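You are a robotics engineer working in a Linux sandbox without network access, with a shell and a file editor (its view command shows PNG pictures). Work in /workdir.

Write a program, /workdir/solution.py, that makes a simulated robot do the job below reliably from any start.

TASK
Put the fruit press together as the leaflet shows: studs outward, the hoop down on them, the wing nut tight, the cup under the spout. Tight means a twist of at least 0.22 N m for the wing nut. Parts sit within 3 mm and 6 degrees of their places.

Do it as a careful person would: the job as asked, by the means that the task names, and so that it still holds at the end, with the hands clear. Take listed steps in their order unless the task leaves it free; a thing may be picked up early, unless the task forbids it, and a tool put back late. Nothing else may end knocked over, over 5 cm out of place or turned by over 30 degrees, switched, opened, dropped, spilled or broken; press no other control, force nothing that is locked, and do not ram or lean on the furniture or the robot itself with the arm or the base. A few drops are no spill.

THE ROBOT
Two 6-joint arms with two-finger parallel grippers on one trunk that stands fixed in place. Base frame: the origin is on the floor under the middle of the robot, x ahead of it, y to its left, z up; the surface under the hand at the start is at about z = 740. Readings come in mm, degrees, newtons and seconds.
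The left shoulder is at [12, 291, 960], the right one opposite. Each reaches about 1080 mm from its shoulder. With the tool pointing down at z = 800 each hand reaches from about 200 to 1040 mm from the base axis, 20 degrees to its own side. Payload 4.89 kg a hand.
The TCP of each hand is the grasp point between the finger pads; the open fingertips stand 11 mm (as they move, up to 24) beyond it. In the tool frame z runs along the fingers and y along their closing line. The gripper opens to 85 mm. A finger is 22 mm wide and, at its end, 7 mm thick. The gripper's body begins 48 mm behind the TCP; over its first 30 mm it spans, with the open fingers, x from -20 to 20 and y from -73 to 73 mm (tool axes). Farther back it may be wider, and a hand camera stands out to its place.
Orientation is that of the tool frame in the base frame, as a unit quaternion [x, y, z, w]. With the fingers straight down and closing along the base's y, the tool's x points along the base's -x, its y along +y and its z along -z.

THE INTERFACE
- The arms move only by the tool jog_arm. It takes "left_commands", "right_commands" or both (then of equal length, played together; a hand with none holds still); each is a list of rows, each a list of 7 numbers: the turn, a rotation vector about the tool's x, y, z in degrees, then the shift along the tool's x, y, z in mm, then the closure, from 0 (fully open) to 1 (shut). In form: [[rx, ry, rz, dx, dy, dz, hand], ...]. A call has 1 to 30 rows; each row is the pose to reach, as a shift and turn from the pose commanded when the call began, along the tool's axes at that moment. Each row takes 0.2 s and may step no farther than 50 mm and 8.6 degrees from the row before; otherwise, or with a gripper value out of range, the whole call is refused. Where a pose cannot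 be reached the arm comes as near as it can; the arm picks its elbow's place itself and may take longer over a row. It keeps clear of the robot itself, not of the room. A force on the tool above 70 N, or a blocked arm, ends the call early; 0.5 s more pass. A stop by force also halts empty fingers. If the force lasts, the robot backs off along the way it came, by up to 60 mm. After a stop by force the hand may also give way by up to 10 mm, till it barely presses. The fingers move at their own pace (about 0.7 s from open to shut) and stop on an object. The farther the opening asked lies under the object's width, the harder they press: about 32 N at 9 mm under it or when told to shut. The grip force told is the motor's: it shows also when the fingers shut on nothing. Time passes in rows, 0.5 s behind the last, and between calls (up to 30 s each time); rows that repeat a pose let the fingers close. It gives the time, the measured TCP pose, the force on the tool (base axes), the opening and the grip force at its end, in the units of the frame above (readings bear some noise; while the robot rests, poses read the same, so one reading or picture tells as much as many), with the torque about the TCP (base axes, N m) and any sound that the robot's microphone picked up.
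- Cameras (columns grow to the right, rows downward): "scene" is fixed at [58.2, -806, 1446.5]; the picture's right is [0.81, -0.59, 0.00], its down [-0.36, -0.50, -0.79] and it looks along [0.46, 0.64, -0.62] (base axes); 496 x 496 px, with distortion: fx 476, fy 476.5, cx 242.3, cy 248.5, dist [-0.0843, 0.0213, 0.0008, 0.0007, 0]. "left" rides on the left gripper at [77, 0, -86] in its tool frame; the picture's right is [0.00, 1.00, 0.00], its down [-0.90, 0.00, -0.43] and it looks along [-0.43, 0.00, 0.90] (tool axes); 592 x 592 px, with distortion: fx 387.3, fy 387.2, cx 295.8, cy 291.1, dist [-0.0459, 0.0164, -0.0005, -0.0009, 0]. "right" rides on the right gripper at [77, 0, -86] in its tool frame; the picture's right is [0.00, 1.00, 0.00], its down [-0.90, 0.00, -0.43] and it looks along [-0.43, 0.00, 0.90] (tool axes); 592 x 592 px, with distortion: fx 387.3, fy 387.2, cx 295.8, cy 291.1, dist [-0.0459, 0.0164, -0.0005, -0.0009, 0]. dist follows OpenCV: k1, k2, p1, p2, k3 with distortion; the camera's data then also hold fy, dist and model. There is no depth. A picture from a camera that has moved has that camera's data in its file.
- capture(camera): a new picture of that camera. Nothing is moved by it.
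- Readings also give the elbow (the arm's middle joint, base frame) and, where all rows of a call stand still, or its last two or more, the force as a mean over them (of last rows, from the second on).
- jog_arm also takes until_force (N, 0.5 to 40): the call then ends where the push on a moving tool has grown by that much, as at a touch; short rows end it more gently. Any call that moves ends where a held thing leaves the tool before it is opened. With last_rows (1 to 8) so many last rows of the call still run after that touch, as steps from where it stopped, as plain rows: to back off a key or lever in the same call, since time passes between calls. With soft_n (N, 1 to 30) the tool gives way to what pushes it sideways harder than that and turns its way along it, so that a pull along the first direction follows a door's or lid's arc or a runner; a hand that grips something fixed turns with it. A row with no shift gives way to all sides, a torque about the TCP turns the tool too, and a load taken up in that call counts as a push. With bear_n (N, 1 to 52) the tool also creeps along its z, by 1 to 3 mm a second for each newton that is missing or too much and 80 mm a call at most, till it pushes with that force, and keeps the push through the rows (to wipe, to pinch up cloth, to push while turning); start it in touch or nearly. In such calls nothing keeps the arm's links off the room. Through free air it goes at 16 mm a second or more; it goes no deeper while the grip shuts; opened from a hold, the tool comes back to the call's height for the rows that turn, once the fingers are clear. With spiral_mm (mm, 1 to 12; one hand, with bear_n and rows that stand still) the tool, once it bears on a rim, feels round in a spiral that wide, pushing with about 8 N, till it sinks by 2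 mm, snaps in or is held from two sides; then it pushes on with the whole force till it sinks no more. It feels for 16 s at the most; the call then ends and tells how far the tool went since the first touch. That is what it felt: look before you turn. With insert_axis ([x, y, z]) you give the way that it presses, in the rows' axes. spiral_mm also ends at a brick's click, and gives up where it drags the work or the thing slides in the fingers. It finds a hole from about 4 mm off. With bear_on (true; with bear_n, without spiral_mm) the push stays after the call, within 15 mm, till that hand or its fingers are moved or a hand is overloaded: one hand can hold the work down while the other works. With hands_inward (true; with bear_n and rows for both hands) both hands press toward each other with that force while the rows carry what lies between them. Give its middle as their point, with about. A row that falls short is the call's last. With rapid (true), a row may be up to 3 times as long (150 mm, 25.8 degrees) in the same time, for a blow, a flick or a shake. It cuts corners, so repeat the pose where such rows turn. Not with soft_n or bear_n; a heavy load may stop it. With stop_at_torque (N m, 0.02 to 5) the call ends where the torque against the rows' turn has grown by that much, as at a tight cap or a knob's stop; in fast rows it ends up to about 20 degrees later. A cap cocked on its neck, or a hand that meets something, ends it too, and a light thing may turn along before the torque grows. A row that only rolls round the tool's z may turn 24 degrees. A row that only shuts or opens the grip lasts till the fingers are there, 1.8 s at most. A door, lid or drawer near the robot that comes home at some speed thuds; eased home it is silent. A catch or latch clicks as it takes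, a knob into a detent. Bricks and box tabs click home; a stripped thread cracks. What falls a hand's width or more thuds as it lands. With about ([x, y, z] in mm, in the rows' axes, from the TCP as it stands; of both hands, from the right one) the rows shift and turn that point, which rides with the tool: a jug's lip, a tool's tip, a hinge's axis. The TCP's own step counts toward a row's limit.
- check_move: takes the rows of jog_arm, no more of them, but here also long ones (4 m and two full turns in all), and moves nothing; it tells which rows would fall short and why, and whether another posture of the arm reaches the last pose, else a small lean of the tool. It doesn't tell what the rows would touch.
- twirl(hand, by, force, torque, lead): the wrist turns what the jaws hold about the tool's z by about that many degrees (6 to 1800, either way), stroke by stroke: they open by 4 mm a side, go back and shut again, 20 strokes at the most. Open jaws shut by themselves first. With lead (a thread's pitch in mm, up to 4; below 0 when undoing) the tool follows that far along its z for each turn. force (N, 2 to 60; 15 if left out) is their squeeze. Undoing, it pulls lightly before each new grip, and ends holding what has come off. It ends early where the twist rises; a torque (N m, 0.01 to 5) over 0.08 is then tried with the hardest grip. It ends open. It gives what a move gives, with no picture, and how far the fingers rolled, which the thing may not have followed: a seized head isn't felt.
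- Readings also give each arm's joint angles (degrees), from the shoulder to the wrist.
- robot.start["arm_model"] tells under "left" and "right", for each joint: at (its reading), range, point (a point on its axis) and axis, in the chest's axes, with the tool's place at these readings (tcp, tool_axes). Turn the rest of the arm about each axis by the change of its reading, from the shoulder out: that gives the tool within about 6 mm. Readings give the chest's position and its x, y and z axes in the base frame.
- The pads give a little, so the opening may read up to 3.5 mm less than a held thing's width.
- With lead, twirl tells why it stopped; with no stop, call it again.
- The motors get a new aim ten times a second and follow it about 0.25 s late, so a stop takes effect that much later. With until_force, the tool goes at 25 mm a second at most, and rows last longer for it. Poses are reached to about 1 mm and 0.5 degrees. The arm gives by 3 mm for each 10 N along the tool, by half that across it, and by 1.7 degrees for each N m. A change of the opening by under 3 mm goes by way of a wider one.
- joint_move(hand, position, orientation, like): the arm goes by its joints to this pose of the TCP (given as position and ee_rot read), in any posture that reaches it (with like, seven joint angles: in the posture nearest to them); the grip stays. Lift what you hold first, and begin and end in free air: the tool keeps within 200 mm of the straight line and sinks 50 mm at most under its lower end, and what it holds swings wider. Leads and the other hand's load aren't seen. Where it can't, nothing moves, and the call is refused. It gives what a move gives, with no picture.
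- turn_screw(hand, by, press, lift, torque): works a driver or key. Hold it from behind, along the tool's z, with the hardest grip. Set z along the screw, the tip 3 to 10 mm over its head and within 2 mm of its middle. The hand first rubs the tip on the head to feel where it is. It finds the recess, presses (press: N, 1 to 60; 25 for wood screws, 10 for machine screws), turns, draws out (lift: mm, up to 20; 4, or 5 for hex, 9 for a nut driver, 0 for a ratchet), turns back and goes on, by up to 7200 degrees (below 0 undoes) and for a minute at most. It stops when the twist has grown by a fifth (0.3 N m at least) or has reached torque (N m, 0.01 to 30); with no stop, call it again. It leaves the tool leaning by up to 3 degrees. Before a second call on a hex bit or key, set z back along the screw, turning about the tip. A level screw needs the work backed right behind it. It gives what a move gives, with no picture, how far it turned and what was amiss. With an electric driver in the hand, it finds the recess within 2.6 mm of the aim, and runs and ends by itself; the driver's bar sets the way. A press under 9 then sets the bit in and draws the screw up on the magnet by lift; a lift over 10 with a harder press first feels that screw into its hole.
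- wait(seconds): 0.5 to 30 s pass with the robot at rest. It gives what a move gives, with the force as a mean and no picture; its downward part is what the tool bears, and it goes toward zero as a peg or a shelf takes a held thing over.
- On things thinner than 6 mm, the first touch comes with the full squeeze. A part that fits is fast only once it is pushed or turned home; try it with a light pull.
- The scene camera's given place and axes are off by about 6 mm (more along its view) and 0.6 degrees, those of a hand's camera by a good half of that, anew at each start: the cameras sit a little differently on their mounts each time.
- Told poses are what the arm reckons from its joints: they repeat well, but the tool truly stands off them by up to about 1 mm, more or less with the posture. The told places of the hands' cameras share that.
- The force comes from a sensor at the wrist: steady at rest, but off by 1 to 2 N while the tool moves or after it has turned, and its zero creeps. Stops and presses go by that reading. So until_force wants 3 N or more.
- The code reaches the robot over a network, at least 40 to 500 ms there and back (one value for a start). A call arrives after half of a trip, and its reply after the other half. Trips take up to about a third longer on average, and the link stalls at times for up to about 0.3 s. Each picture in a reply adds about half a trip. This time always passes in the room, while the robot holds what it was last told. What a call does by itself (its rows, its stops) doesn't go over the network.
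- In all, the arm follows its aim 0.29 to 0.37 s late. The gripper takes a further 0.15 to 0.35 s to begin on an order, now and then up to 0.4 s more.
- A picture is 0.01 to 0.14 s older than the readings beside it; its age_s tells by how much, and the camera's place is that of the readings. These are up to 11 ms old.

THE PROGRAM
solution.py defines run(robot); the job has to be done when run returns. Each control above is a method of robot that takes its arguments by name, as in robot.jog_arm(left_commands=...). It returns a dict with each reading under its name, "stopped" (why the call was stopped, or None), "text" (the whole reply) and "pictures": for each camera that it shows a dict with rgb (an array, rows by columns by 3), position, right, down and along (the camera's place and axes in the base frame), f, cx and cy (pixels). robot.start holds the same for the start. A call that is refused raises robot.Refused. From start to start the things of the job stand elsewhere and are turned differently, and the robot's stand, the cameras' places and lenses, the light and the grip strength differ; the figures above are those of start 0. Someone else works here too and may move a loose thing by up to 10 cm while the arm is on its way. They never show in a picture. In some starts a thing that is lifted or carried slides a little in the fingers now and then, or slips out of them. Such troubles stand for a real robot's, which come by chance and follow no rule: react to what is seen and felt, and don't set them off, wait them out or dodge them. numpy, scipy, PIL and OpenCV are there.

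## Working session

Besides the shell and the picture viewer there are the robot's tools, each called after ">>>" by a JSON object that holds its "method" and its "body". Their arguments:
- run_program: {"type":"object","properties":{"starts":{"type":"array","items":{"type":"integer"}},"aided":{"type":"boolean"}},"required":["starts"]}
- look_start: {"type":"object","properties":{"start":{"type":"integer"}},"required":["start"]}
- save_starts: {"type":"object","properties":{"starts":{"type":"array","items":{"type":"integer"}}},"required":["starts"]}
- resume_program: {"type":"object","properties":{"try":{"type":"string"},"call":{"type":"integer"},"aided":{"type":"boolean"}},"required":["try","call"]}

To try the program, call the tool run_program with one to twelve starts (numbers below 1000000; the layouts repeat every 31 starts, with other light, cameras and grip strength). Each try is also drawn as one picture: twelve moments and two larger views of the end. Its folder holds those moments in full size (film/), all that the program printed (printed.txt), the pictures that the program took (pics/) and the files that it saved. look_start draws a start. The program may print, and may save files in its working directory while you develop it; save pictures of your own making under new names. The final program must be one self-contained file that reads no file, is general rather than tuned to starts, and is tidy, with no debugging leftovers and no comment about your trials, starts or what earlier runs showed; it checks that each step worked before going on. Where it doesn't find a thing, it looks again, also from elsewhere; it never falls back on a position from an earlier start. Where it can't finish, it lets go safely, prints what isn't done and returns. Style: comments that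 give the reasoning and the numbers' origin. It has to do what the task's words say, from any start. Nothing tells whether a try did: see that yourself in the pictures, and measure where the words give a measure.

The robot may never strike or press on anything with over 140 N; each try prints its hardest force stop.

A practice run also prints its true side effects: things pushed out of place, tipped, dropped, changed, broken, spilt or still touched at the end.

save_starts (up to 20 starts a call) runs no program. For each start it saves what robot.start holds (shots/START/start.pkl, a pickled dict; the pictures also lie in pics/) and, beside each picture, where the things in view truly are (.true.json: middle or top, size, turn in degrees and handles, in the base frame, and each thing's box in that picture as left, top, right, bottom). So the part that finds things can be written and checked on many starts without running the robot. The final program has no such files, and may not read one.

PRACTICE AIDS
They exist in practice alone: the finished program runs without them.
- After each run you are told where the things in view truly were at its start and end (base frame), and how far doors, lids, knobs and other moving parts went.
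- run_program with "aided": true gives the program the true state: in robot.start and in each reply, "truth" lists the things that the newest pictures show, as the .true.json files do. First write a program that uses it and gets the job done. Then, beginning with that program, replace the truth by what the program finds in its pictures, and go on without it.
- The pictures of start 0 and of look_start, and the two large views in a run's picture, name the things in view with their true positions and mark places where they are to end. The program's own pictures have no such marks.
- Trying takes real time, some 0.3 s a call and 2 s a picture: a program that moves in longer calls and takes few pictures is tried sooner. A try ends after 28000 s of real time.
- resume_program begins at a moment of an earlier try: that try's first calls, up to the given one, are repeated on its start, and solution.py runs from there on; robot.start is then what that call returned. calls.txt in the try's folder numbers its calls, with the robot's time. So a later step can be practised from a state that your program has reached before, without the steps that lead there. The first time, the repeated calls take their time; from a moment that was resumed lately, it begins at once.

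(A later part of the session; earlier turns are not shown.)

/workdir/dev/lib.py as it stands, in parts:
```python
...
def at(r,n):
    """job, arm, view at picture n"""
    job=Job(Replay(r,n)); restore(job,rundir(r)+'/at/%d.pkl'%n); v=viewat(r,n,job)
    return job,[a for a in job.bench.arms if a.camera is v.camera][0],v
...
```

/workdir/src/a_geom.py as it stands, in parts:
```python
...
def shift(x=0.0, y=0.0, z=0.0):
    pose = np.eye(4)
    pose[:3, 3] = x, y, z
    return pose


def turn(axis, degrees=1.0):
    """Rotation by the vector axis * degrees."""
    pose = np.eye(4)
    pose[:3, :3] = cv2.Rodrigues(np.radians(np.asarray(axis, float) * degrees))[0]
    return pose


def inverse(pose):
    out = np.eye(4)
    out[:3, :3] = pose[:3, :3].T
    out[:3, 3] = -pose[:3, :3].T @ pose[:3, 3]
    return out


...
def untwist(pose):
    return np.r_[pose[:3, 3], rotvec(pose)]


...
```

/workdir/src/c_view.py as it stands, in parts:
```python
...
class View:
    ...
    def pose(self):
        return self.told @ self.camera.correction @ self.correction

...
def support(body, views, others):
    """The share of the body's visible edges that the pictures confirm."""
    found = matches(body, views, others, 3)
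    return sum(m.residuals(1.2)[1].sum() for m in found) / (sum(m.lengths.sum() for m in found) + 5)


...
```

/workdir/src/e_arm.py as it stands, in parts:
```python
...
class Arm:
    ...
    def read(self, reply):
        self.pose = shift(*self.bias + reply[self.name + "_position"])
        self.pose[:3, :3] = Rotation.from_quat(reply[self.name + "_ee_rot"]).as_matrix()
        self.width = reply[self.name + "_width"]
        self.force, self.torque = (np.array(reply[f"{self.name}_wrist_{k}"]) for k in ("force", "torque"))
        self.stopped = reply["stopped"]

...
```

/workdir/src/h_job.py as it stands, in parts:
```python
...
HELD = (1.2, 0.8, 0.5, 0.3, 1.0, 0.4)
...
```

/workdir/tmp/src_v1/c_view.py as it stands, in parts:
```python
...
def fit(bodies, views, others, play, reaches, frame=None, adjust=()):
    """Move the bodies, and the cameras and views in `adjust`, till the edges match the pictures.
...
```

```bash
cd /workdir; cat src/h_job.py
```

```text
# --------------------------------------------------------------------------
# The job
# --------------------------------------------------------------------------

class Seat:
    """Where a part belongs, in the press's frame.

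    `rim` is how far above its seat the part can first catch on something,
    `stop` how far above it the hand's way down ends, and `aside` is where it
    comes down, in its own axes, to pass the spindle or the spout.
    """

    def __init__(self, kind, pose, rim, stop=0.0, aside=(0, 0)):
        self.kind, self.pose, self.rim, self.stop, self.aside = kind, pose, rim, stop, aside


# The leaflet's steps, in its order.
STEPS = [
    [Seat(BOARD, turn(Z, yaw) @ shift(0, 0.5, TRAY_FLOOR), 18, aside=(0, 12)) for yaw in (0, 180)],
    [Seat(NOTCHED, shift(x, 0, 78), 14, aside=(x / 5, 0)) for x in (-28, 28)],
    [Seat(PLAIN, turn(Z, 90) @ shift(x, 0, 104), 8, aside=(x / 5, 0)) for x in (28, -28)],
    [Seat(PLATE, shift(z=138), SPINDLE_TOP - 138)],
    [Seat(STAVE, socket, SOCKET_TOP - TRAY_FLOOR) for socket in SOCKETS],
    # Only a finger's corner fits between two staves; past their bevels the hoop slides down by itself.
    [Seat(HOOP, shift(z=130), 32, stop=24.5)],
    [Seat(NUT, shift(z=156), SPINDLE_TOP - 156, stop=10.6)],  # there its thread meets the spindle's
    [Seat(CUP, CUP_SEAT, 4.5, aside=(22, 0))],
]
# How far a held part may be off, in the tool's axes: flat pads let it slide and turn only in their plane.
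HELD = (1.2, 0.8, 0.5, 0.3, 1.0, 0.4)
SLID = (5, 1.0, 5, 0.6, 6.0, 0.6)
SAGGING = (3, 1.0, 3, 4.0, 4.0, 3.0)  # the hoop's weight prises the fingers a little apart
# Where to try when a part catches on a rim; the tightest fit leaves 0.6 mm a side.
PECKS = [(0, 0), (1, 0), (-1, 0), (0, 1), (0, -1), (1, 1), (-1, -1), (1, -1), (-1, 1), (2, 0), (-2, 0)]
NUT_OPENING = 45
SNUG, TIGHT = 0.12, 0.29  # N m; the task asks for 0.22, and the reading is good to about 0.03
TRIES = 7


def screwed(degrees):
    """The nut's motion on the spindle's M12 thread, whose pitch is 1.75 mm."""
    return shift(z=-1.75 * degrees / 360) @ turn(Z, -degrees)


class Job:
    def __init__(self, robot):
        self.robot = robot
        self.bench = Bench(robot)
        self.planner = Planner(self.bench)
        self.move = None  # the one under way
        self.focus = None  # where things may have changed if it fails
        self.torque, self.tight = 0.0, False  # of the wing nut

    # ---- taking a part

    def approach(self, move):
        """Look at the part from just above; tell whether it lies as the move was planned for."""
        bench, arm, thing = self.bench, move.arm, move.pick.thing
        thing.pose, self.focus = move.pick.pose, thing.centre
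        tool = thing.pose @ move.grip.frame
        arm.opening = OPEN
        bench.travel(arm, shift(*55 * away(tool)) @ tool)
        view = arm.look()
        settle(thing, [view], bench.things, STANDING if thing.kind.fold else ROUND, (10, 4, 3))
        note("pick", arm.name, thing.kind.name, move.grip.width, "tilt %.0f" % angle(tool[:3, 2], -Z), (thing.pose - move.pick.pose)[:2, 3], thing.support, thing.lead)
        if thing.support < SEEN:
            bench.things.remove(thing)
            raise Trouble(f"the {thing.kind.name} is not where it was")
        for other in [other for kind in LOOSE for other in bench.loose(kind)]:
            if other is not thing and norm(other.centre - thing.centre) < 200 and bench.in_sight(other, view):
                seen = Thing(other.kind, other.pose)
                fit([seen], [view], bench.things[:0], STANDING, (6, 3))
                note("  other", other.kind.name, support(seen, [view], [t for t in bench.things if t is not other]), gap(seen.pose, other.pose)[0])
        distance, turned = gap(thing.pose @ move.grip.frame, tool)
        return distance < 3 and turned < 5

    def grasp(self, arm, thing, grip, opening):
        tool = thing.pose @ grip.frame
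        arm.fingers(opening)
        arm.move(shift(*28 * away(tool)) @ tool, 15)
        arm.move(tool, 4, until_force=TOUCH)
        arm.fingers(grip.width - 10)  # the hardest grip
        note("  width", arm.width, grip.width)
        if not arm.gripping or not -4 < arm.width - grip.width < 2:
            arm.fingers(opening)
            raise Trouble(f"the fingers missed the {thing.kind.name}")

    def pick(self, move):
        arm, thing = move.arm, move.pick.thing
        self.grasp(arm, thing, move.grip, move.pick.opening)
        # The closing fingers centre the part between them.
        off = apply(inverse(arm.pose), (thing.pose @ move.grip.frame)[:3, 3])
        arm.load, arm.hold = thing, shift(off[0], 0, off[2]) @ inverse(move.grip.frame)
        arm.move(shift(z=20) @ arm.pose, 7)

    def sight_load(self, arm, view):
        """See how the part sits in the hand; it counts as slid only if that fits clearly better."""
        thing, things, fits = arm.load, self.bench.things, []
        for play, reaches, favour in ((HELD, (6, 4, 3), 0.05), (SAGGING if thing.kind is HOOP else SLID, (24, 10, 4, 3), 0)):
            thing.pose = arm.pose @ arm.hold
            fit([thing], [view], things, play, reaches, arm.pose @ shift(z=15))
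            fits.append((support(thing, [view], things) + favour, thing.pose))
        note("  load", *[x for s, p in fits for x in (untwist(shift(z=-15) @ inverse(arm.pose) @ p @ inverse(arm.hold) @ shift(z=15)), s)])
        share, thing.pose = max(fits, key=lambda each: each[0])
        if share < SEEN:
            raise Trouble(f"the {thing.kind.name} has shifted in the hand")
        arm.hold = inverse(arm.pose) @ thing.pose

    # ---- putting it down

    def release(self, arm, opening):
        arm.load = None
        arm.fingers(opening)
        arm.move(shift(*50 * away(arm.pose)) @ arm.pose, 12)
        arm.fingers(OPEN)

    def set_down(self, arm, end, look=True):
        """Put the load down at one end of its move, feeling for what bears it."""
        self.bench.travel(arm, shift(z=25) @ end.pose @ inverse(arm.hold))
        if look:
            self.sight_load(arm, arm.look())
        self.focus = arm.load.centre
        tool = end.pose @ inverse(arm.hold)
        arm.move(shift(z=15) @ tool, 5)
        arm.jog(line(arm.pose, shift(z=-4) @ tool, 1.3), until_force=TOUCH)
        arm.load.pose = end.pose
        self.release(arm, end.opening)

    def lower(self, arm, seat, tool):
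        """Lower the load into its seat, trying around if it catches; tell whether it went in."""
        if any(seat.aside):
            arm.move(tool(*seat.aside, seat.rim + 3), 5)
        for x, y in PECKS:
            if seat.kind is not CUP:  # coming from above twice takes up the joints' play
                arm.follow(line(arm.pose, tool(x, y, seat.rim + 9), 5) + [tool(x, y, seat.rim + 5)])
            arm.move(tool(x, y, seat.rim + 2.5), 5)
            # Short rows keep the push under 10 N, though the stop comes a row late.
            step = max(1.3, (seat.rim - seat.stop + 5) / 20)
            arm.jog(line(arm.pose, tool(x, y, seat.stop - 2.5), step), until_force=TOUCH)
            height = arm.pose[2, 3] - tool(x, y, seat.stop)[2, 3]
            note("  peck", x, y, (arm.pose - tool(x, y, seat.stop))[:3, 3], bool(arm.stopped))
            if not arm.gripping:
                raise Trouble(f"the {seat.kind.name} has left the hand")
            if height < (1.7 if seat.kind is NUT else 3.5):
                return True
            arm.move(shift(z=3) @ arm.pose)
        return False

    def insert(self, move, seat, spin):
        """Take the load to its seat, turned by `spin` about its own axis, and keep hold of it."""
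        bench, arm = self.bench, move.arm

        def tool(x, y, z):
            return bench.press.pose @ seat.pose @ shift(x, y, z) @ spin @ inverse(arm.hold)

        bench.travel(arm, tool(*seat.aside, seat.rim + 18))
        self.focus = arm.load.centre
        for _ in range(2):
            view = arm.look()
            if not bench.sight_press([view]):
                self.focus = None
                raise Trouble("the press is not where it was")
            self.sight_load(arm, view)
            if self.lower(arm, seat, tool):
                return
            arm.move(tool(*seat.aside, seat.rim + 3), 5)
            arm.move(tool(*seat.aside, seat.rim + 12), 5)
        raise Trouble(f"the {seat.kind.name} does not go in")

    def sits(self, thing, seat):
        """Whether the thing is well within the task's 3 mm and 6 degrees of the seat; the nut, whether it is on the thread."""
        off = inverse(self.bench.press.pose @ seat.pose) @ thing.pose
        if thing.kind is NUT:
            off = shift(z=-np.clip(off[2, 3], 0, seat.stop)) @ turn(Z, -heading(off[:, 0])) @ off
        spin = wrap(heading(off[:, 0]), 360 / thing.kind.fold) if thing.kind.fold else 0
        centre = thing.shape.centre
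        return norm(apply(off, centre) - centre) < 2.3 and np.hypot(angle(off[:3, 2], Z), spin) < 4.5

    def check(self, arm, thing, seat):
        bench, view = self.bench, arm.look()
        off = inverse(bench.press.pose @ seat.pose) @ thing.pose
        bench.sight_press([view])
        goal = thing.pose = bench.press.pose @ seat.pose @ turn(Z, heading(off[:, 0]))
        thing.lead = min(thing.lead, 1)
        settle(thing, [view], bench.things, (2, 2, 0.5, 1, 1, 3), (8, 4, 3))
        note("  sits", untwist(inverse(goal) @ thing.pose), thing.support, thing.lead)
        if thing.support < SEEN or not self.sits(thing, seat):
            raise Trouble(f"the {thing.kind.name} does not sit right")
        thing.seat = seat

    # ---- the wing nut

    def stroke(self, arm, nut, pose, frame):
        """For how many rows the arm can screw the nut on from that pose."""
        for k in range(45):
            tool = pose @ screwed(k * ROW_TURN) @ frame
            if min(arm.slack(tool), arm.slack(shift(z=50) @ tool)) < 3:
                break
            if k % 3 == 0 and self.bench.clearance(arm, tool, [Body(hand_shape(NUT_OPENING, 25), tool)], [nut], 3) < 3:
                break
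        return k - 1

    def twist(self, arm, nut, frame, rows):
        """Turn the held nut by so many rows, or till it is tight, and let go."""
        pose, start = arm.pose @ inverse(frame), arm.torque[2]
        nearly_down = (inverse(self.bench.press.pose @ nut.seat.pose) @ pose)[2, 3] < 2.5
        turns = np.linspace(0, rows * ROW_TURN, rows * (1 + nearly_down) + 1)[1:]  # a stop comes late, so slower there
        done = arm.jog([pose @ screwed(turned) @ frame for turned in turns], stop_at_torque=SNUG)
        note("  stroke", rows, done, arm.torque[2] - start, arm.force, arm.posture(arm.pose)[5])
        # On the plate, the pads slip round the hub till a wing meets a finger; then
        # the torque grows by 0.1 N m a degree. So go on in small steps, reading it at rest.
        for _ in range(0 if done else 50):
            step = arm.pose @ inverse(frame) @ turn(Z, -1.5) @ frame
            if arm.torque[2] - start > TIGHT + 0.05 or arm.slack(step) < 0:
                break
            arm.follow([step])
            note("    ~tq", arm.torque[2] - start, arm.posture(arm.pose)[5])
        held, nut.pose = arm.torque[2], arm.pose @ inverse(frame)
        arm.fingers(NUT_OPENING)
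        # The sensor's zero shifts as the wrist turns, so the true torque is what goes when the fingers open.
        self.torque = held - arm.torque[2]
        note("  torque", self.torque)
        self.release(arm, NUT_OPENING)

    def start_nut(self, move, seat):
        """Set the nut on the spindle, with the wrist wound back, and turn it till the thread holds it."""
        arm, nut = move.arm, move.pick.thing
        top = self.bench.press.pose @ seat.pose @ shift(z=seat.stop)
        rows, yaw = max((self.stroke(arm, nut, top @ turn(Z, yaw), move.grip.frame), yaw) for yaw in range(0, 360, 15))
        self.insert(move, seat, turn(Z, yaw))
        arm.move(shift(z=-1.5) @ arm.pose)  # about 5 N, so that the thread takes
        arm.load, nut.seat = None, seat
        self.twist(arm, nut, inverse(arm.hold), rows)

    def sight_nut(self, nut, view):
        """See how the wings stand; tell how far the nut still has to go down."""
        bench, fits = self.bench, []
        height = np.clip((inverse(bench.press.pose @ nut.seat.pose) @ nut.pose)[2, 3], 0, nut.seat.stop)
        if not bench.sight_press([view]):
            self.focus = None
            raise Trouble("the press is not where it was")
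        home = bench.press.pose @ nut.seat.pose
        for yaw in range(0, 180, 15):
            nut.pose = home @ shift(z=height) @ turn(Z, yaw)
            settle(nut, [view], bench.things, (0.3, 0.3, 3, 0.5, 0.5, 10), (10, 4, 3))
            fits.append((nut.support, inverse(home) @ nut.pose))
        share, off = max(fits, key=lambda each: each[0])
        note("  nut", height, off[:3, 3], share)
        if share < SEEN:
            bench.things.remove(nut)
            raise Trouble("the wing nut is not on the spindle")
        nut.pose = home @ shift(z=max(0, off[2, 3])) @ turn(Z, heading(off[:, 0]))
        return off[2, 3]

    def tighten(self, nut):
        """Screw the nut down stroke by stroke, with a look and a new grip for each."""
        bench, arm = self.bench, min(self.bench.arms, key=lambda arm: norm(arm.pose[:3, 3] - nut.centre))
        self.focus = nut.centre
        near = norm(arm.pose[:3, 3] - nut.centre) < 90
        view = arm.look() if near else bench.look_at(arm, nut.centre, 200, 0, 30)
        for _ in range(30):
            if self.sight_nut(nut, view) < 2.3 and self.torque > TIGHT:
                self.tight = True
                return
            # The hub is round, so the fingers may take it askew of the wings, or aslant, where reach is short.
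            options = [Grip(turn(Z, yaw + skew) @ shift(z=8) @ turn(Y, tilt) @ DOWN @ shift(z=-fingertip(24.6)), 24.6,
                            abs(skew) / 100 + abs(tilt) / 50)
                       for yaw in (0, 180) for skew in (0, 25, -25) for tilt in (0, 12, -12, 25, -25)]
            lengths = [self.stroke(arm, nut, nut.pose, grip.frame) for grip in options]
            rows, grip = max(zip(lengths, options), key=lambda each: each[0] / (1 + each[1].cost))
            if rows < 1:
                raise Trouble("the wing nut is out of reach")
            bench.travel(arm, shift(z=50) @ nut.pose @ grip.frame)
            self.grasp(arm, nut, grip, NUT_OPENING)
            self.twist(arm, nut, grip.frame, rows)
            view = arm.look()
        raise Trouble("the wing nut does not get tight")

    # ---- the steps

    def goals(self, seat):
        goal = self.bench.press.pose @ seat.pose @ shift(z=seat.stop)
        return [goal @ turn(Z, yaw) for yaw in (range(0, 180, 20) if seat.kind is NUT else (0,))]

    def choose(self, seats):
        """The next move toward filling the seats, and the seat where it ends, if it does."""
        bench, planner = self.bench, self.planner
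        parts, goals = bench.loose(seats[0].kind), self.goals(seats[0])
        # Whatever has fallen on the press or on one of the parts is in the way, so it goes first, from the top.
        strays = [thing for kind in PINCHES for thing in bench.loose(kind) if not thing.stands and (
            norm((thing.centre - bench.press.pose[:3, 3])[:2]) < 115
            or any(part is not thing and thing.clearance(part, 3) < 2 for part in parts))]
        for group in [[thing] for thing in sorted(strays, key=lambda thing: -thing.centre[2])] + [parts]:
            # A fallen part needs a slanted hand, so it is set in while there is most room.
            for stands, seat in itertools.product((False, True), seats):
                choice = [part for part in group if part.stands == stands and part.kind is seat.kind]
                if move := choice and planner.best_move(choice, self.goals(seat)):
                    return move, seat
            for thing in group:
                if move := planner.move_aside(thing, goals if thing in parts else []):
                    return move, None
        return None, None

    def advance(self, seats):
        """One try at a step. It may end early, with a part better known or better placed."""
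        bench = self.bench
        for thing, seat in itertools.product(bench.all(seats[0].kind), seats):
            if thing.seat is seat:
                return self.tighten(thing)
            if self.sits(thing, seat):
                thing.seat = seat
                return
        self.move, _ = move, seat = self.choose(seats)
        if move is None:
            note("no move", seats[0].kind.name)
            bench.take_stock_of_all()
            return 2
        arm, thing = move.arm, move.pick.thing
        if not thing.studied and (not thing.stands or thing.kind is STAVE and thing.lead < 0.5):
            thing.studied = True
            bench.take_stock(thing.centre, 230)
            note("studied", thing.centre, thing.pose[2, :3] * 10, thing.support, thing.lead)
        elif self.approach(move):
            self.pick(move)
            if seat is None:
                note("  aside", move.place.pose[:3, 3], move.place.pose[2, :3])
                self.set_down(arm, move.place)
            elif seat.kind is NUT:
                self.start_nut(move, seat)
            else:
                spin = inverse(bench.press.pose @ seat.pose) @ move.place.pose
                self.insert(move, seat, turn(Z, heading(spin[:, 0])))
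                self.release(arm, move.place.opening)
                self.check(arm, thing, seat)

    def recover(self):
        """After a trouble: empty the hands, and see how things lie now."""
        bench = self.bench
        for arm in bench.arms:
            if arm.load and arm.gripping:
                self.set_down(arm, self.move.pick, look=False)
            elif arm.load:
                # It fell somewhere behind the hand, which went on while the fingers closed.
                back = self.move.pick.pose[:3, 3] - arm.pose[:3, 3]
                self.focus = np.r_[arm.pose[:2, 3] + unit(back[:2]) * min(norm(back[:2]), 80), TABLE + 40]
                bench.things.remove(arm.load)
                arm.load = None
            elif arm.opening < OPEN:
                self.release(arm, arm.width + 8 * arm.gripping)
        if self.focus is None:
            bench.follow_press()
        else:
            bench.take_stock(self.focus)

    def vacant(self, seats):
        """The seats that are still to be filled, the farthest first: it leaves the hand least choice."""
        filled = [thing.seat for thing in self.bench.things if thing.kind is not NUT or self.tight]
        return sorted((seat for seat in seats if seat not in filled),
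                      key=lambda seat: -apply(self.bench.press.pose @ seat.pose, seat.kind.shape.centre)[0])

    def complete(self, step):
        """Try till the step is done; tell whether it is."""
        troubled, tries = False, collections.Counter()
        while (seats := self.vacant(step)) and tries[len(seats)] < TRIES:
            try:
                if troubled:
                    self.recover()
                    troubled = False
                snapshot(self)
                tries[len(seats)] += self.advance(seats) or 0.5
            except (Trouble, self.robot.Refused) as trouble:
                print(f"Trying again: {trouble}.")
                note("TROUBLE", trouble)
                troubled = True
                tries[len(seats)] += 1
                if self.move:
                    self.planner.failures[self.move.arm, id(self.move.grip)] += 1
        return not seats

    def work(self):
        bench = self.bench
        if not bench.things:
            bench.explore()
        if all(map(self.complete, STEPS)):
            snapshot(self)
            bench.look_at(bench.arms[1], bench.press.pose[:3, 3] + [0, -50, 100], 290, 30, 55)


def run(robot):
    job = Job(robot)
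    job.work()
    for arm in job.bench.arms:
        job.bench.park(arm)
    undone = [seat.kind.name for step in STEPS for seat in job.vacant(step)]
    print("Not in place: " + ", ".join(undone) if undone else "The press is put together.")
```

```bash
cd /workdir; cat dev/z_dev.py dev/lib.py; cat tmp/pl.py; cat dev/n.sh dev/par.sh dev/last.sh
```

```text
# ================= DEV ONLY
import pickle as _pk, time as _tm, os as _os, sys as _sys, traceback as _tb
np.set_printoptions(suppress=True, precision=1, linewidth=200)
cv2.setNumThreads(1)
_N=[0]; _LOG=[]; _CLK=[0.]; _QUIET=[True]
def _fmt(x):
    if isinstance(x,(float,np.floating)): return '%.2f'%x
    if isinstance(x,np.ndarray): return '['+' '.join('%.1f'%v for v in x.ravel()).replace('-0.0','0').replace('0.0','0')+']' if 0 else '['+' '.join('%g'%(round(float(v),1)+0) for v in x.ravel())+']'
    return str(x)
def note(*a):
    t='%d '%_N[0]+' '.join(map(_fmt,a))
    if _QUIET[0]: open('notes.txt','a').write(t+'\n')
    else: print(t)
def snapshot(job,name='snap'):
    if not _QUIET[0]: return
    _JOB[:]=[job]
    b=job.bench; seats=[s for ss in STEPS for s in ss]
    _pk.dump(dict(things=[(t.kind.name,t.pose,seats.index(t.seat) if t.seat else None,t.lead) for t in b.things],table=b.table.shape.corners,middle=b.middle,
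        cams=[(a.camera.correction,a.camera.casts) for a in b.arms],arms=[(a.bias,a.pictures,a.hold,b.things.index(a.load) if a.load in b.things else None,a.opening) for a in b.arms]),open(name+'%d.pkl'%_N[0],'wb'))
    if name=='snap': note('snap t=%.0f'%_CLK[0])
def restore(job,fn):
    d=_pk.load(open(fn,'rb')); b=job.bench; seats=[s for ss in STEPS for s in ss]
    K={k.name:k for k in list(globals().values()) if isinstance(k,Kind)}
    for n,p,s,l in d['things']:
        t=Thing(K[n],p); t.seat=None if s is None else seats[s]; t.lead=l; b.things.append(t)
    b.press=b.things[0]; lo,hi=d['table'].min(0),d['table'].max(0); b.middle=d['middle']
    b.table=Body(Shape(200).box(lo[0],hi[0],lo[1],hi[1],lo[2],hi[2]).finish(),np.eye(4))
    for a,(c,k) in zip(b.arms,d['cams']): a.camera.correction,a.camera.casts=c,k
    for a,(bi,n,h,l,o) in zip(b.arms,d.get('arms',[])):
        a.pose=shift(*bi-a.bias)@a.pose; a.bias,a.pictures,a.hold,a.load,a.opening=bi,n,h,None if l is None else b.things[l],o
_JOB=[]; _look=Arm.look
def _look2(s):
    v=_look(s)
    if _JOB and _QUIET[0]: _os.makedirs('at',exist_ok=True); snapshot(_JOB[0],'at/')
    return v
Arm.look=_look2
def _strip(r):
    r=dict(r)
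    if r.get('pictures'): r['pictures']={k:{a:b for a,b in v.items() if a!='rgb'} for k,v in r['pictures'].items()}
    return r
class _Rec:
    def __init__(s,robot):
        s._r=robot; s.start=robot.start; s.Refused=robot.Refused; s._f=open('log.pkl','wb'); _pk.dump(('start',{},_strip(s.start)),s._f)
    def __getattr__(s,name):
        def call(**kw):
            try: r=getattr(s._r,name)(**kw)
            except s.Refused as e: note('REFUSED',name,e); _pk.dump((name,kw,str(e)),s._f); raise
            _N[0]+=1; _CLK[0]=r.get('clock',_CLK[0]); s.last=r
            _pk.dump((name,kw,_strip(r)),s._f); s._f.flush()
            if r.get('stopped') and 'until_force' not in kw and 'stop_at_torque' not in kw: note('STOPPED',r['stopped'])
            return r
        return call
_run=run
def run(robot):
    t0=_tm.time(); c0=_tm.process_time(); robot=_Rec(robot)
    try:
        if 'experiment' in globals(): experiment(robot)
        else: _run(robot)
    except Exception: note('EXC',_tb.format_exc()[-900:]); print(_tb.format_exc()[-300:])
    note('END real %.0f cpu %.0f clock %.0f'%(_tm.time()-t0,_tm.process_time()-c0,_CLK[0]))
DEBUG=[]
import sys,pickle,time,glob,os
for f in sorted(glob.glob('/workdir/src/[a-z]_*.py')): exec(compile(open(f).read(),f,'exec'))
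np.set_printoptions(suppress=True,precision=2,linewidth=160)
def sheet(ims,cols,fn='/workdir/tmp/a.png'):
    ims=list(ims)
    while len(ims)%cols: ims.append(ims[0]*0)
    cv2.imwrite(fn,np.vstack([np.hstack(ims[i:i+cols]) for i in range(0,len(ims),cols)]))
def overlay(v,bodies,size=592,crop=None,gam=.8,dot=10,others=None):
    c,s=np.array([296,296.]),296
    if crop is not None: c=v.project(np.array(crop[:3],float))[0]; s=crop[3]*387/norm(v.eye-crop[:3])
    k=size/(2*s); M=np.array([[-k,0,size/2+k*c[0]],[0,-k,size/2+k*c[1]]])
    im=cv2.warpAffine((255*(v.image[:,:,::-1]/255.)**gam).astype(np.uint8),M,(size,size),flags=cv2.INTER_CUBIC)
    for i,b in enumerate(bodies):
        for m in matches(b,[v],others or bodies,2):
            for p in m.pixels@M[:,:2].T+M[:,2]: cv2.circle(im,(int(p[0]*16),int(p[1]*16)),dot,[(0,255,0),(255,255,0),(255,0,255),(255,100,50)][i%4],-1,cv2.LINE_AA,4)
    return im
def loadsurvey(s):
    D=pickle.load(open(sorted(glob.glob(f'/workdir/runs/0[01][089]_start{s}/log.pkl'))[0],'rb'))
    C={h:Camera() for h in HANDS}; V=[]
    for l in D['log']:
        T=np.eye(4); T[:3,3],T[:3,:3]=l['pose']
        V.append(View(l['pic'],C[l['h']],Body(hand_shape(85),T)))
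    return D,C,V
KINDS={k.name:k for k in list(globals().values()) if isinstance(k,Kind)}
def loadworld(s):
    D,C,V=loadsurvey(s); W=pickle.load(open(f'/workdir/tmp/world{s}.pkl','rb'))
    for h in C: C[h].correction=W['mounts'][h]
    return D,C,V,[Thing(KINDS[n],p) for n,p in W['things']]
exec(compile(open('/workdir/dev/z_dev.py').read(),'z_dev','exec')); _QUIET[0]=False
np.set_printoptions(suppress=True,precision=2,linewidth=160)
def rundir(r): return sorted(glob.glob(f'/workdir/runs/{r}*'),key=len)[0] if not os.path.isdir(r) else r
@functools.lru_cache(4)
def readlog(r):
    f=open(rundir(r)+'/log.pkl','rb'); L=[]
    while 1:
        try: L.append(pickle.load(f))
        except EOFError: break
    L=[l for l in L if not isinstance(l[2],str)]
    for k in ('left','right','scene'):
        P=[l[2]['pictures'][k] for l in L if k in (l[2].get('pictures') or {})]
        for p,fn in zip(P[::-1],sorted(glob.glob(rundir(r)+f'/pics/*_{k}.png'),key=lambda x:-int(os.path.basename(x).split('_')[0]))): p['file']=fn
    return L
def withpics(r,n,reply):
    reply=dict(reply)
    if reply.get('pictures'): reply['pictures']={k:dict(v,rgb=cv2.imread(v['file'])[:,:,::-1]) for k,v in reply['pictures'].items()}
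    return reply
def raw(r,ns=None,size=444,cols=4):
    L=readlog(r); ns=[n for n in (ns or range(1,len(L))) if n<len(L) and L[n][2].get('pictures')]
    ims=[cv2.resize(cv2.imread(list(L[n][2]['pictures'].values())[0]['file'])[::-1,::-1],(size,size),interpolation=cv2.INTER_AREA) for n in ns]
    for n,i in zip(ns,ims): cv2.putText(i,str(n),(5,18),0,.6,(255,255,255),2)
    sheet(ims,min(cols,len(ims)))
class EndOfLog(BaseException): pass
class Replay:
    """Gives back the recorded replies from call n on, whatever is asked."""
    class Refused(Exception): pass
    def __init__(s,r,n=0,stop=None):
        s.r=r; s.L=readlog(r); _N[0]=n; s.stop=stop or len(s.L)-1
        s.start={}
        for l in s.L[:n+1]: s.start.update(l[2])
    def __getattr__(s,name):
        def call(**kw):
            if _N[0]>=s.stop or s.L[_N[0]+1][0]!=name: raise EndOfLog(_N[0],name)
            _N[0]+=1; return withpics(s.r,_N[0],s.L[_N[0]][2])
        return call
def snaps(r): return sorted(int(os.path.basename(f)[4:-4]) for f in glob.glob(rundir(r)+'/snap*.pkl'))
def jobat(r,n,stop=None):
    k=max(x for x in snaps(r) if x<=n); job=Job(Replay(r,k,stop)); restore(job,rundir(r)+'/snap%d.pkl'%k); return job
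def viewat(r,n,job=None):
    job=job or jobat(r,max(n,snaps(r)[0])); L=readlog(r); rep=withpics(r,n,L[n][2]); h=list(rep['pictures'])[0]; a=job.bench.arms[HANDS.index(h)]
    st={}
    for l in L[:n+1]: st.update(l[2])
    a.read(st); return View(rep['pictures'][h],a.camera,a.hand())
def at(r,n):
    """job, arm, view at picture n"""
    job=Job(Replay(r,n)); restore(job,rundir(r)+'/at/%d.pkl'%n); v=viewat(r,n,job)
    return job,[a for a in job.bench.arms if a.camera is v.camera][0],v
def viewsbetween(r,a,b,job):
    L=readlog(r); return [viewat(r,n,job) for n in range(a,b+1) if L[n][0]=='capture' and L[n][1]['camera']!='scene']
def truthfit(kind,c,V,known,play=ANYHOW):
    """best pose of a thing near a point, searched with no colour or confirmation tests"""
    S=Search(V,[t for t in known if t.kind is PRESS],np.r_[c[:2],TABLE+2]-(80,80,0),np.r_[c[:2],TABLE+150]+(80,80,0),Body(Shape(200).box(0,1500,-1200,1200,600,1200).finish(),np.eye(4)))
    return S
exec(open('/workdir/dev/lib.py').read())
class R: pass
for s in sys.argv[1:]:
    D,C,V,W=loadworld(s); r=R(); r.start=D['start']
    job=Job(r); b=job.bench; b.things=W; b.press=W[0]; b.table=table_top(V); b.middle=W[0].pose[:3,3]; job.tight=True
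    print('start',s)
    for step in STEPS:
        n=0
        while (seats:=job.vacant(step)) and n<len(step)+5:
            n+=1
            for a in b.arms: a.pose=shift(400, b.middle[1] / 2 + 520 * a.side, TABLE + 360) @ DOWN; a.load=None
            t0=time.time()
            m,seat=job.choose(seats)
            if m is None: print(' NONE',seats[0].kind.name,len(b.loose(seats[0].kind)),'%.1f'%(time.time()-t0)); break
            t1=time.time(); a=m.arm; T0=m.pick.pose@m.grip.frame; T1=m.place.pose@m.grip.frame; st=m.pick.thing.stands
            try:
                r1=b.route(a,shift(z=55)@T0); a.pose=shift(z=20)@T0; a.load=m.pick.thing; a.hold=inverse(m.grip.frame); a.width=m.grip.width
                r2=b.route(a,shift(z=(seat.rim if seat else 9)+16)@T1); h=round(r2[0][-1][2,3]-TABLE)
            except Trouble as e: h=e
            print(' ','' if seat else 'ASIDE','' if st else 'FALLEN',seats[0].kind.name[:7],a.name[0],'c%.0f'%m.cost,m.grip.width,apply(m.grip.frame,fingertip(m.grip.width)*Z).round(),'tilt %.0f %.0f'%(angle(T0[:3,2],-Z),angle(T1[:3,2],-Z)),'open',m.pick.opening,m.place.opening,'h',h,'t %.1f %.1f'%(t1-t0,time.time()-t1),flush=True)
            m.pick.thing.pose=m.place.pose; m.pick.thing.seat=seat
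#!/bin/bash
# n.sh run from to
awk -v a=$2 -v b=$3 '$1>=a && $1<=b' /workdir/runs/$1/notes.txt | grep -vE "snap t|~|  other" | sed 's/array//g; s/; the commanded pose.*//' | cut -c1-190
#!/bin/bash
# par.sh script args... : split the args over two processes
export OMP_NUM_THREADS=1 OPENBLAS_NUM_THREADS=1
s=$1; shift; a=("$@"); n=$(( (${#a[@]}+1)/2 ))
python3 $s "${a[@]:0:$n}" > /workdir/tmp/o1.txt 2>&1 &
python3 $s "${a[@]:$n}" > /workdir/tmp/o2.txt 2>&1; wait
cat /workdir/tmp/o1.txt /workdir/tmp/o2.txt | sed 's/array//g; s/np.float64//g'
d=$(ls -d /workdir/runs/* | tail -1); echo $d $(date +%T); cat $d/notes.txt | grep -v "^  *[~^]"; python -c "exec(open(\"/workdir/dev/lib.py\").read()); raw(\"$d\",size=${1:-370})"
```

```bash
cd /workdir; ls runs; dev/n.sh 017_start66 0 2000 | grep -vE "press |width" | cut -c1-150 | sed -n 20,140p
```

```text
002_start1
004_start0
006_start0
007_start0
008_start28
008_start6
008_start7
008_start8
009_start0
009_start1
009_start10
009_start12
009_start13
009_start16
009_start19
009_start2
009_start24
009_start26
009_start27
009_start3
010_start1
011_start0
011_start2
012_start2
013_start2
014_start2
015_start2
016_start2
017_start62
017_start63
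017_start65
017_start66
017_start67
017_start68
017_start69
017_start71
017_start72
017_start74
017_start75
017_start78
018_start74
133 gather [('notched block', ([ 584., -493.,  757.]), ([ 0., -0.,  1.]), 0.71)] missing []
135 pick right notched block 24 tilt 0 [0.4 0.1] 0.84 0.00
144   load [-0.1 0.6 0.2 0 -0.5 0.2] 0.74 [-0.3 0.6 0.5 -0.1 -0.6 0.3] 0.70
148   peck 0 0 [-0.1 -0.1 -0.7] False
152   sits [0.2 -0.3 -0.4 -0.1 0.4 0] 0.80 0.00
155 pick right plain block 24 tilt 15 [0.2 -0.1] 0.85 0.00
163   load [0 0.3 0.3 0 -0.6 -0.2] 0.90 [-0.3 0.2 1.6 0 0.4 -0.1] 0.84
167   peck 0 0 [0 0.4 -0.6] False
171   sits [0.3 0.1 -0.4 0.1 0 0.1] 0.90 0.00
173 pick right plain block 24 tilt 0 [-0.7 -0.3] 0.83 0.00
181   load [-0.3 0.6 0.1 0 -0.6 -0.2] 0.91 [-0.5 0.6 0.4 -0.1 -0.6 -0.2] 0.87
185   peck 0 0 [-0.1 0.4 7.1] True
189   peck 1 0 [-0.2 0.1 7.2] True
193   peck -1 0 [-0.4 -0.5 -0.6] True
197   sits [-1.1 -0.8 -0.3 -0.1 0.2 -0.5] 0.90 0.00
200 pick right pressure plate 32 tilt 0 [-0.7 0.3] 0.73 0.00
207   load [0.4 1 0.4 -0.1 -0.4 0] 0.75 [0.3 0.9 0.4 -0.2 -0.4 0] 0.70
210   peck 0 0 [0.1 -0.2 0.4] True
214   sits [-0.4 0.8 0 0 0.1 0.3] 0.75 0.00
217 pick right stave 31.40 tilt 15 [-0.4 -0.3] 0.74 4.52
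225   load [0.9 0.4 0.6 0.1 -0.3 0] 0.69 [-0.8 0.3 3.2 0 0.1 0.1] 0.73
228   peck 0 0 [0.3 -0.3 1] True
232   sits [0.1 0.8 0.3 0.3 0 -0.3] 0.77 2.39
236 pick right stave 9.80 tilt 15 [0.2 0] 0.77 5.17
244   load [1.6 0.5 0.1 0.3 0.1 0] 0.46 [-0.1 0.6 1.4 0.1 12.7 0.3] 0.37
247   peck 0 0 [0 -0.1 22.2] True
251   peck 1 0 [0.7 0.3 22.1] True
255   peck -1 0 [0.4 0.2 22.1] True
259   peck 0 1 [0.4 -0.8 21.9] True
263   peck 0 -1 [0.4 -0.5 21.5] True
267   peck 1 1 [-0.7 -0.8 21.3] True
271   peck -1 -1 [0.4 -0.4 21.2] True
275   peck 1 -1 [0.1 0.1 21.4] True
279   peck -1 1 [-0.3 0.1 20.9] True
283   peck 2 0 [-0.1 -0.2 21.3] True
287   peck -2 0 [0.2 -0.6 21] True
291   load [-0.7 0.5 0 0.1 -0.1 0] 0.47 [-2.2 0.4 2.4 0.7 0.1 0.3] 0.52
294   peck 0 0 [0.1 -0.6 17.9] True
298   peck 1 0 [-0.3 -0.2 18.1] True
302   peck -1 0 [-0.1 -0.1 17.9] True
306   peck 0 1 [-0.4 -0.2 21.5] True
310   peck 0 -1 [0.4 -0.3 21.4] True
314   peck 1 1 [-0.3 -0.4 21.6] True
318   peck -1 -1 [0.4 -0.3 21.3] True
322   peck 1 -1 [0 0.2 21.5] True
326   peck -1 1 [0.1 0.2 21.5] True
330   peck 2 0 [-0.3 -0.3 21.8] True
334   peck -2 0 [0.3 -1.1 21.5] True
337 TROUBLE the stave does not go in
352 gone stave [693 230 789] 0.09
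352 gather [] missing [('stave', 1)]
356 pick right stave 9.80 tilt 15 [-0.5 -0.5] 0.71 4.97
364   load [0.5 0.9 0 -0.9 -0.3 0.4] 0.67 [-1.2 0.6 -0.9 -1.3 3.7 0.7] 0.70
367   peck 0 0 [-0.1 0.1 22] True
371   peck 1 0 [-0.2 0.2 5] True
375   peck -1 0 [0.3 0.4 22.4] True
379   peck 0 1 [-0.2 0.2 4.7] True
383   peck 0 -1 [0.6 0.1 22.2] True
387   peck 1 1 [-0.1 -0.4 22.8] True
391   peck -1 -1 [-0.1 0 22.7] True
395   peck 1 -1 [0 0 24.7] True
399   peck -1 1 [0.4 -0.3 24.4] True
403   peck 2 0 [0.2 0.3 24.8] True
407   peck -2 0 [0.3 0.3 24.7] True
411   load [0.4 1 0.1 -0.2 -0.1 0.1] 0.28 [2.2 1.1 -0.2 -1.3 6.5 0.7] 0.34
411 TROUBLE the stave has shifted in the hand
426 gather [] missing [('stave', 1)]
428 pick left stave 9.80 tilt 30 [0.7 0.2] 0.64 3.21
437   load [0.2 -0.5 -0.1 0 0.1 0] 0.74 [1.1 -0.5 -1.7 -0.2 0.1 0.1] 0.74
440   peck 0 0 [-0.6 0 -0.1] True
444   sits [0.2 0.8 0.2 0.4 0.1 0.3] 0.84 1.95
447 pick left stave 9.80 tilt 0 [-0.3 0.8] 0.78 3.96
456   load [0.1 -0.1 -0.1 0.2 -0.2 -0.1] 0.88 [0.6 0 -1.1 0.2 -0.4 -0.1] 0.82
459   peck 0 0 [0.2 0.1 0] True
463   sits [-0.1 0.2 0.1 0.2 -0.4 0.3] 0.87 4.03
466 pick left stave 9.80 tilt 15 [0.3 0.2] 0.72 4.64
476   load [0.1 -0.1 0 0.1 -0.1 0] 0.72 [0.3 -0.1 -0.4 0.2 -0.1 0.1] 0.67
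479   peck 0 0 [-0.1 0.1 0] True
483   sits [-0.1 0.4 0.1 0.3 0.4 -0.2] 0.83 3.31
487 pick left stave 9.80 tilt 0 [0.4 0.4] 0.72 5.73
495   load [-0.3 -0.2 0 0.7 0.1 -0.2] 0.89 [-0.3 -0.1 -0.1 0.8 0 -0.2] 0.86
498   peck 0 0 [0.1 0.3 -0.3] False
502   sits [0.1 -0.5 0.1 0 -0.3 0.1] 0.88 4.18
504 pick left stave 9.80 tilt 0 [-0.1 0.7] 0.74 5.28
513   load [-0.2 -0.4 0 0 0.2 -0.1] 0.88 [-0.4 -0.4 0.4 0 0.3 -0.2] 0.83
516   peck 0 0 [0.3 -0.1 -0.1] True
520   sits [-0.4 0 0.1 0.1 0.4 -0.3] 0.73 3.12
523 pick left stave 9.80 tilt 0 [0.6 0.8] 0.71 5.20
531   load [-0.1 -0.4 0.1 -0.2 0.4 0] 0.91 [-0.4 -0.4 0.6 -0.3 0.6 0] 0.87
534   peck 0 0 [0.5 0.2 -0.4] True
538   sits [0.5 -0.4 0 0 -0.2 0.1] 0.85 2.72
540 pick left stave 9.80 tilt 0 [0 -0.2] 0.71 5.15
548   load [0.9 -0.5 0.1 -0.1 0.1 -0.1] 0.84 [0.2 -0.6 1.2 -0.2 0.3 -0.4] 0.79
551   peck 0 0 [-0.4 0.4 0.1] True
555   sits [-0.5 -0.2 0.1 0.2 0.4 0.1] 0.78 3.34
558 pick left stave 9.80 tilt 0 [-0.2 -0.1] 0.76 5.70
566   load [0.2 -0.6 -0.1 -0.4 0.2 0.1] 0.74 [0.8 -0.6 -1.2 -0.5 0 0.1] 0.68
569   peck 0 0 [0 -0.3 0.1] True
573   sits [0.1 -0.5 0 0.1 -0.2 -0.3] 0.78 3.53
573 no move stave
610 gather [('stave', ([727., 229., 747.]), ([ 0. , -1. ,  0.1]), 0.84)] missing []
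610 no move stave
645 gather [] missing []
645 no move stave
678 gather [] missing []
678 no move stave
710 gather [] missing []
711 END real 2160 cpu 262 clock 1643
```

```bash
cd /workdir; ls tmp/*.py | head -80; cat > tmp/sl.py <<'E'
exec(open('/workdir/dev/lib.py').read())
def multi(job,arm,view,verbose=True):
    thing,things=arm.load,job.bench.things; fits=[]
    pivot=arm.pose@shift(z=15)
    t0=time.time()
    thing.pose=arm.pose@arm.hold
    fit([thing],[view],things,HELD,(6,4,3),pivot); fits.append((support(thing,[view],things),thing.pose,'held'))
    for drop,sw in itertools.product((0,4,9),(0,4,-4,9,-9,16,-16)):
        thing.pose=shift(z=-drop)@pivot@turn(Y,sw)@inverse(pivot)@arm.pose@arm.hold
        fit([thing],[view],things,(3,1,3,1.5,3,0.6),(12,4,3),pivot); fits.append((support(thing,[view],things),thing.pose,(drop,sw)))
    out=[fits[0]]+sorted(fits[1:],key=lambda f:-f[0])[:4]
    for s,p,k in out: print('   %.2f'%s,k,untwist(inverse(pivot)@p@inverse(arm.hold)@shift(z=15)).round(1),'foot',(p-arm.pose@arm.hold)[:3,3].round(1))
    print('   t %.1f'%(time.time()-t0))
    return out
for n in (244,291,364,411,437,476):
    job,arm,v=at('017_start66',n); print(n); multi(job,arm,v)
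E
python tmp/sl.py
```

```text
tmp/b1.py
tmp/c1.py
tmp/c2.py
tmp/d1.py
tmp/d2.py
tmp/d3.py
tmp/d4.py
tmp/d5.py
tmp/d6.py
tmp/d7.py
tmp/d8.py
tmp/far.py
tmp/h1.py
tmp/h2.py
tmp/h3.py
tmp/mont.py
tmp/n1.py
tmp/p1.py
tmp/p2.py
tmp/p3.py
tmp/p4.py
tmp/p5.py
tmp/p6.py
tmp/pl.py
tmp/t.py
tmp/tx.py
tmp/v1.py
tmp/v2.py
244
   0.41 held [1.6 0.5 0.1 0.3 0.  0. ] foot [0.8 1.4 0.3]
   0.77 (4, 0) [-0.1  0.6  3.3  1.8 -2.4  0.7] foot [-3.9 -1.4 -3.2]
   0.77 (0, 0) [ 0.2  0.6  2.9  1.8 -2.5  0.7] foot [-3.9 -1.3 -2.7]
   0.77 (0, -4) [ 0.2  0.6  2.8  1.8 -2.6  0.7] foot [-3.9 -1.4 -2.6]
   0.77 (4, -4) [-0.1  0.6  3.2  1.8 -2.5  0.6] foot [-3.9 -1.4 -3.1]
   t 0.2
291
   0.42 held [-0.7  0.5 -0.   0.1 -0.1 -0. ] foot [-0.2 -0.9 -0.2]
   0.73 (4, 0) [-1.6  0.4  1.9  2.5 -0.   0.6] foot [-3.9  1.1 -2.1]
   0.72 (0, 0) [-0.8  0.5  0.2  2.6 -0.2  0.6] foot [-3.8  1.3 -0.4]
   0.65 (0, 4) [-1.2  0.4  1.3  2.7  1.   0.7] foot [-3.1  3.  -1.4]
   0.64 (4, -4) [-2.6  0.5  2.9  1.7 -1.9  0.6] foot [-4.7 -2.8 -3.5]
   t 0.2
364
   0.62 held [ 0.5  0.9  0.  -0.9 -0.3  0.4] foot [-2.1  1.4 -0.1]
   0.81 (4, 4) [ 0.6  0.8  3.2 -1.3  1.9  0.4] foot [-4.1 -0.7 -3.2]
   0.81 (4, -4) [ 1.7  0.8  2.4 -1.4  1.1  0.4] foot [-4.2 -0.7 -2.7]
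   0.80 (4, 0) [ 0.7  0.8  3.  -1.3  1.8  0.4] foot [-4.2 -0.8 -3.1]
   0.79 (0, 4) [ 0.9  0.8  2.7 -1.3  1.8  0.3] foot [-4.2 -0.9 -2.9]
   t 0.2
411
   0.23 held [ 0.4  1.   0.1 -0.2 -0.1  0.1] foot [-1.2  0.6 -0.2]
   0.73 (9, -4) [ 3.3 -0.2  6.3 -3.5  0.3  1.4] foot [-5.6  1.7 -6.8]
   0.72 (4, 0) [ 3.4 -0.2  6.2 -3.5  0.3  1.4] foot [-5.6  1.6 -6.7]
   0.72 (9, 0) [ 3.1 -0.2  6.6 -3.5  0.5  1.3] foot [-5.6  1.8 -7.1]
   0.68 (4, -4) [ 2.3 -0.3  7.3 -3.4 -1.   1. ] foot [-3.5  4.4 -7.4]
   t 0.3
437
   0.69 held [ 0.2 -0.5 -0.1 -0.   0.1  0. ] foot [-0.2  0.4  0.2]
   0.76 (0, 4) [ 1.4 -0.5 -1.2 -0.6  3.5  0.1] foot [3.5 4.8 2.2]
   0.75 (0, 0) [ 0.9 -0.5 -1.3 -0.6  0.2  0. ] foot [0.5 0.2 1.6]
   0.73 (4, 0) [ 0.5 -0.5 -0.6 -0.6  0.3 -0. ] foot [0.6 0.4 0.8]
   0.73 (0, -4) [ 0.8 -0.5 -1.9 -0.5 -2.5 -0. ] foot [-2.1 -3.5  2. ]
   t 0.2
476
   0.67 held [ 0.1 -0.1  0.   0.1 -0.1  0. ] foot [-0.2  0.3  0. ]
   0.68 (0, 0) [ 0.1 -0.1 -0.1  0.2 -0.1  0. ] foot [-0.2  0.4  0.1]
   0.68 (0, -4) [ 0.2 -0.1 -0.3  0.2 -0.1  0. ] foot [-0.2  0.4  0.3]
   0.67 (4, -4) [-0.6 -0.2  1.3  0.2  0.  -0. ] foot [-0.4  0.3 -1.4]
   0.66 (4, 0) [-0.7 -0.2  1.4  0.2  0.1 -0. ] foot [-0.4  0.3 -1.5]
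   t 0.2
```

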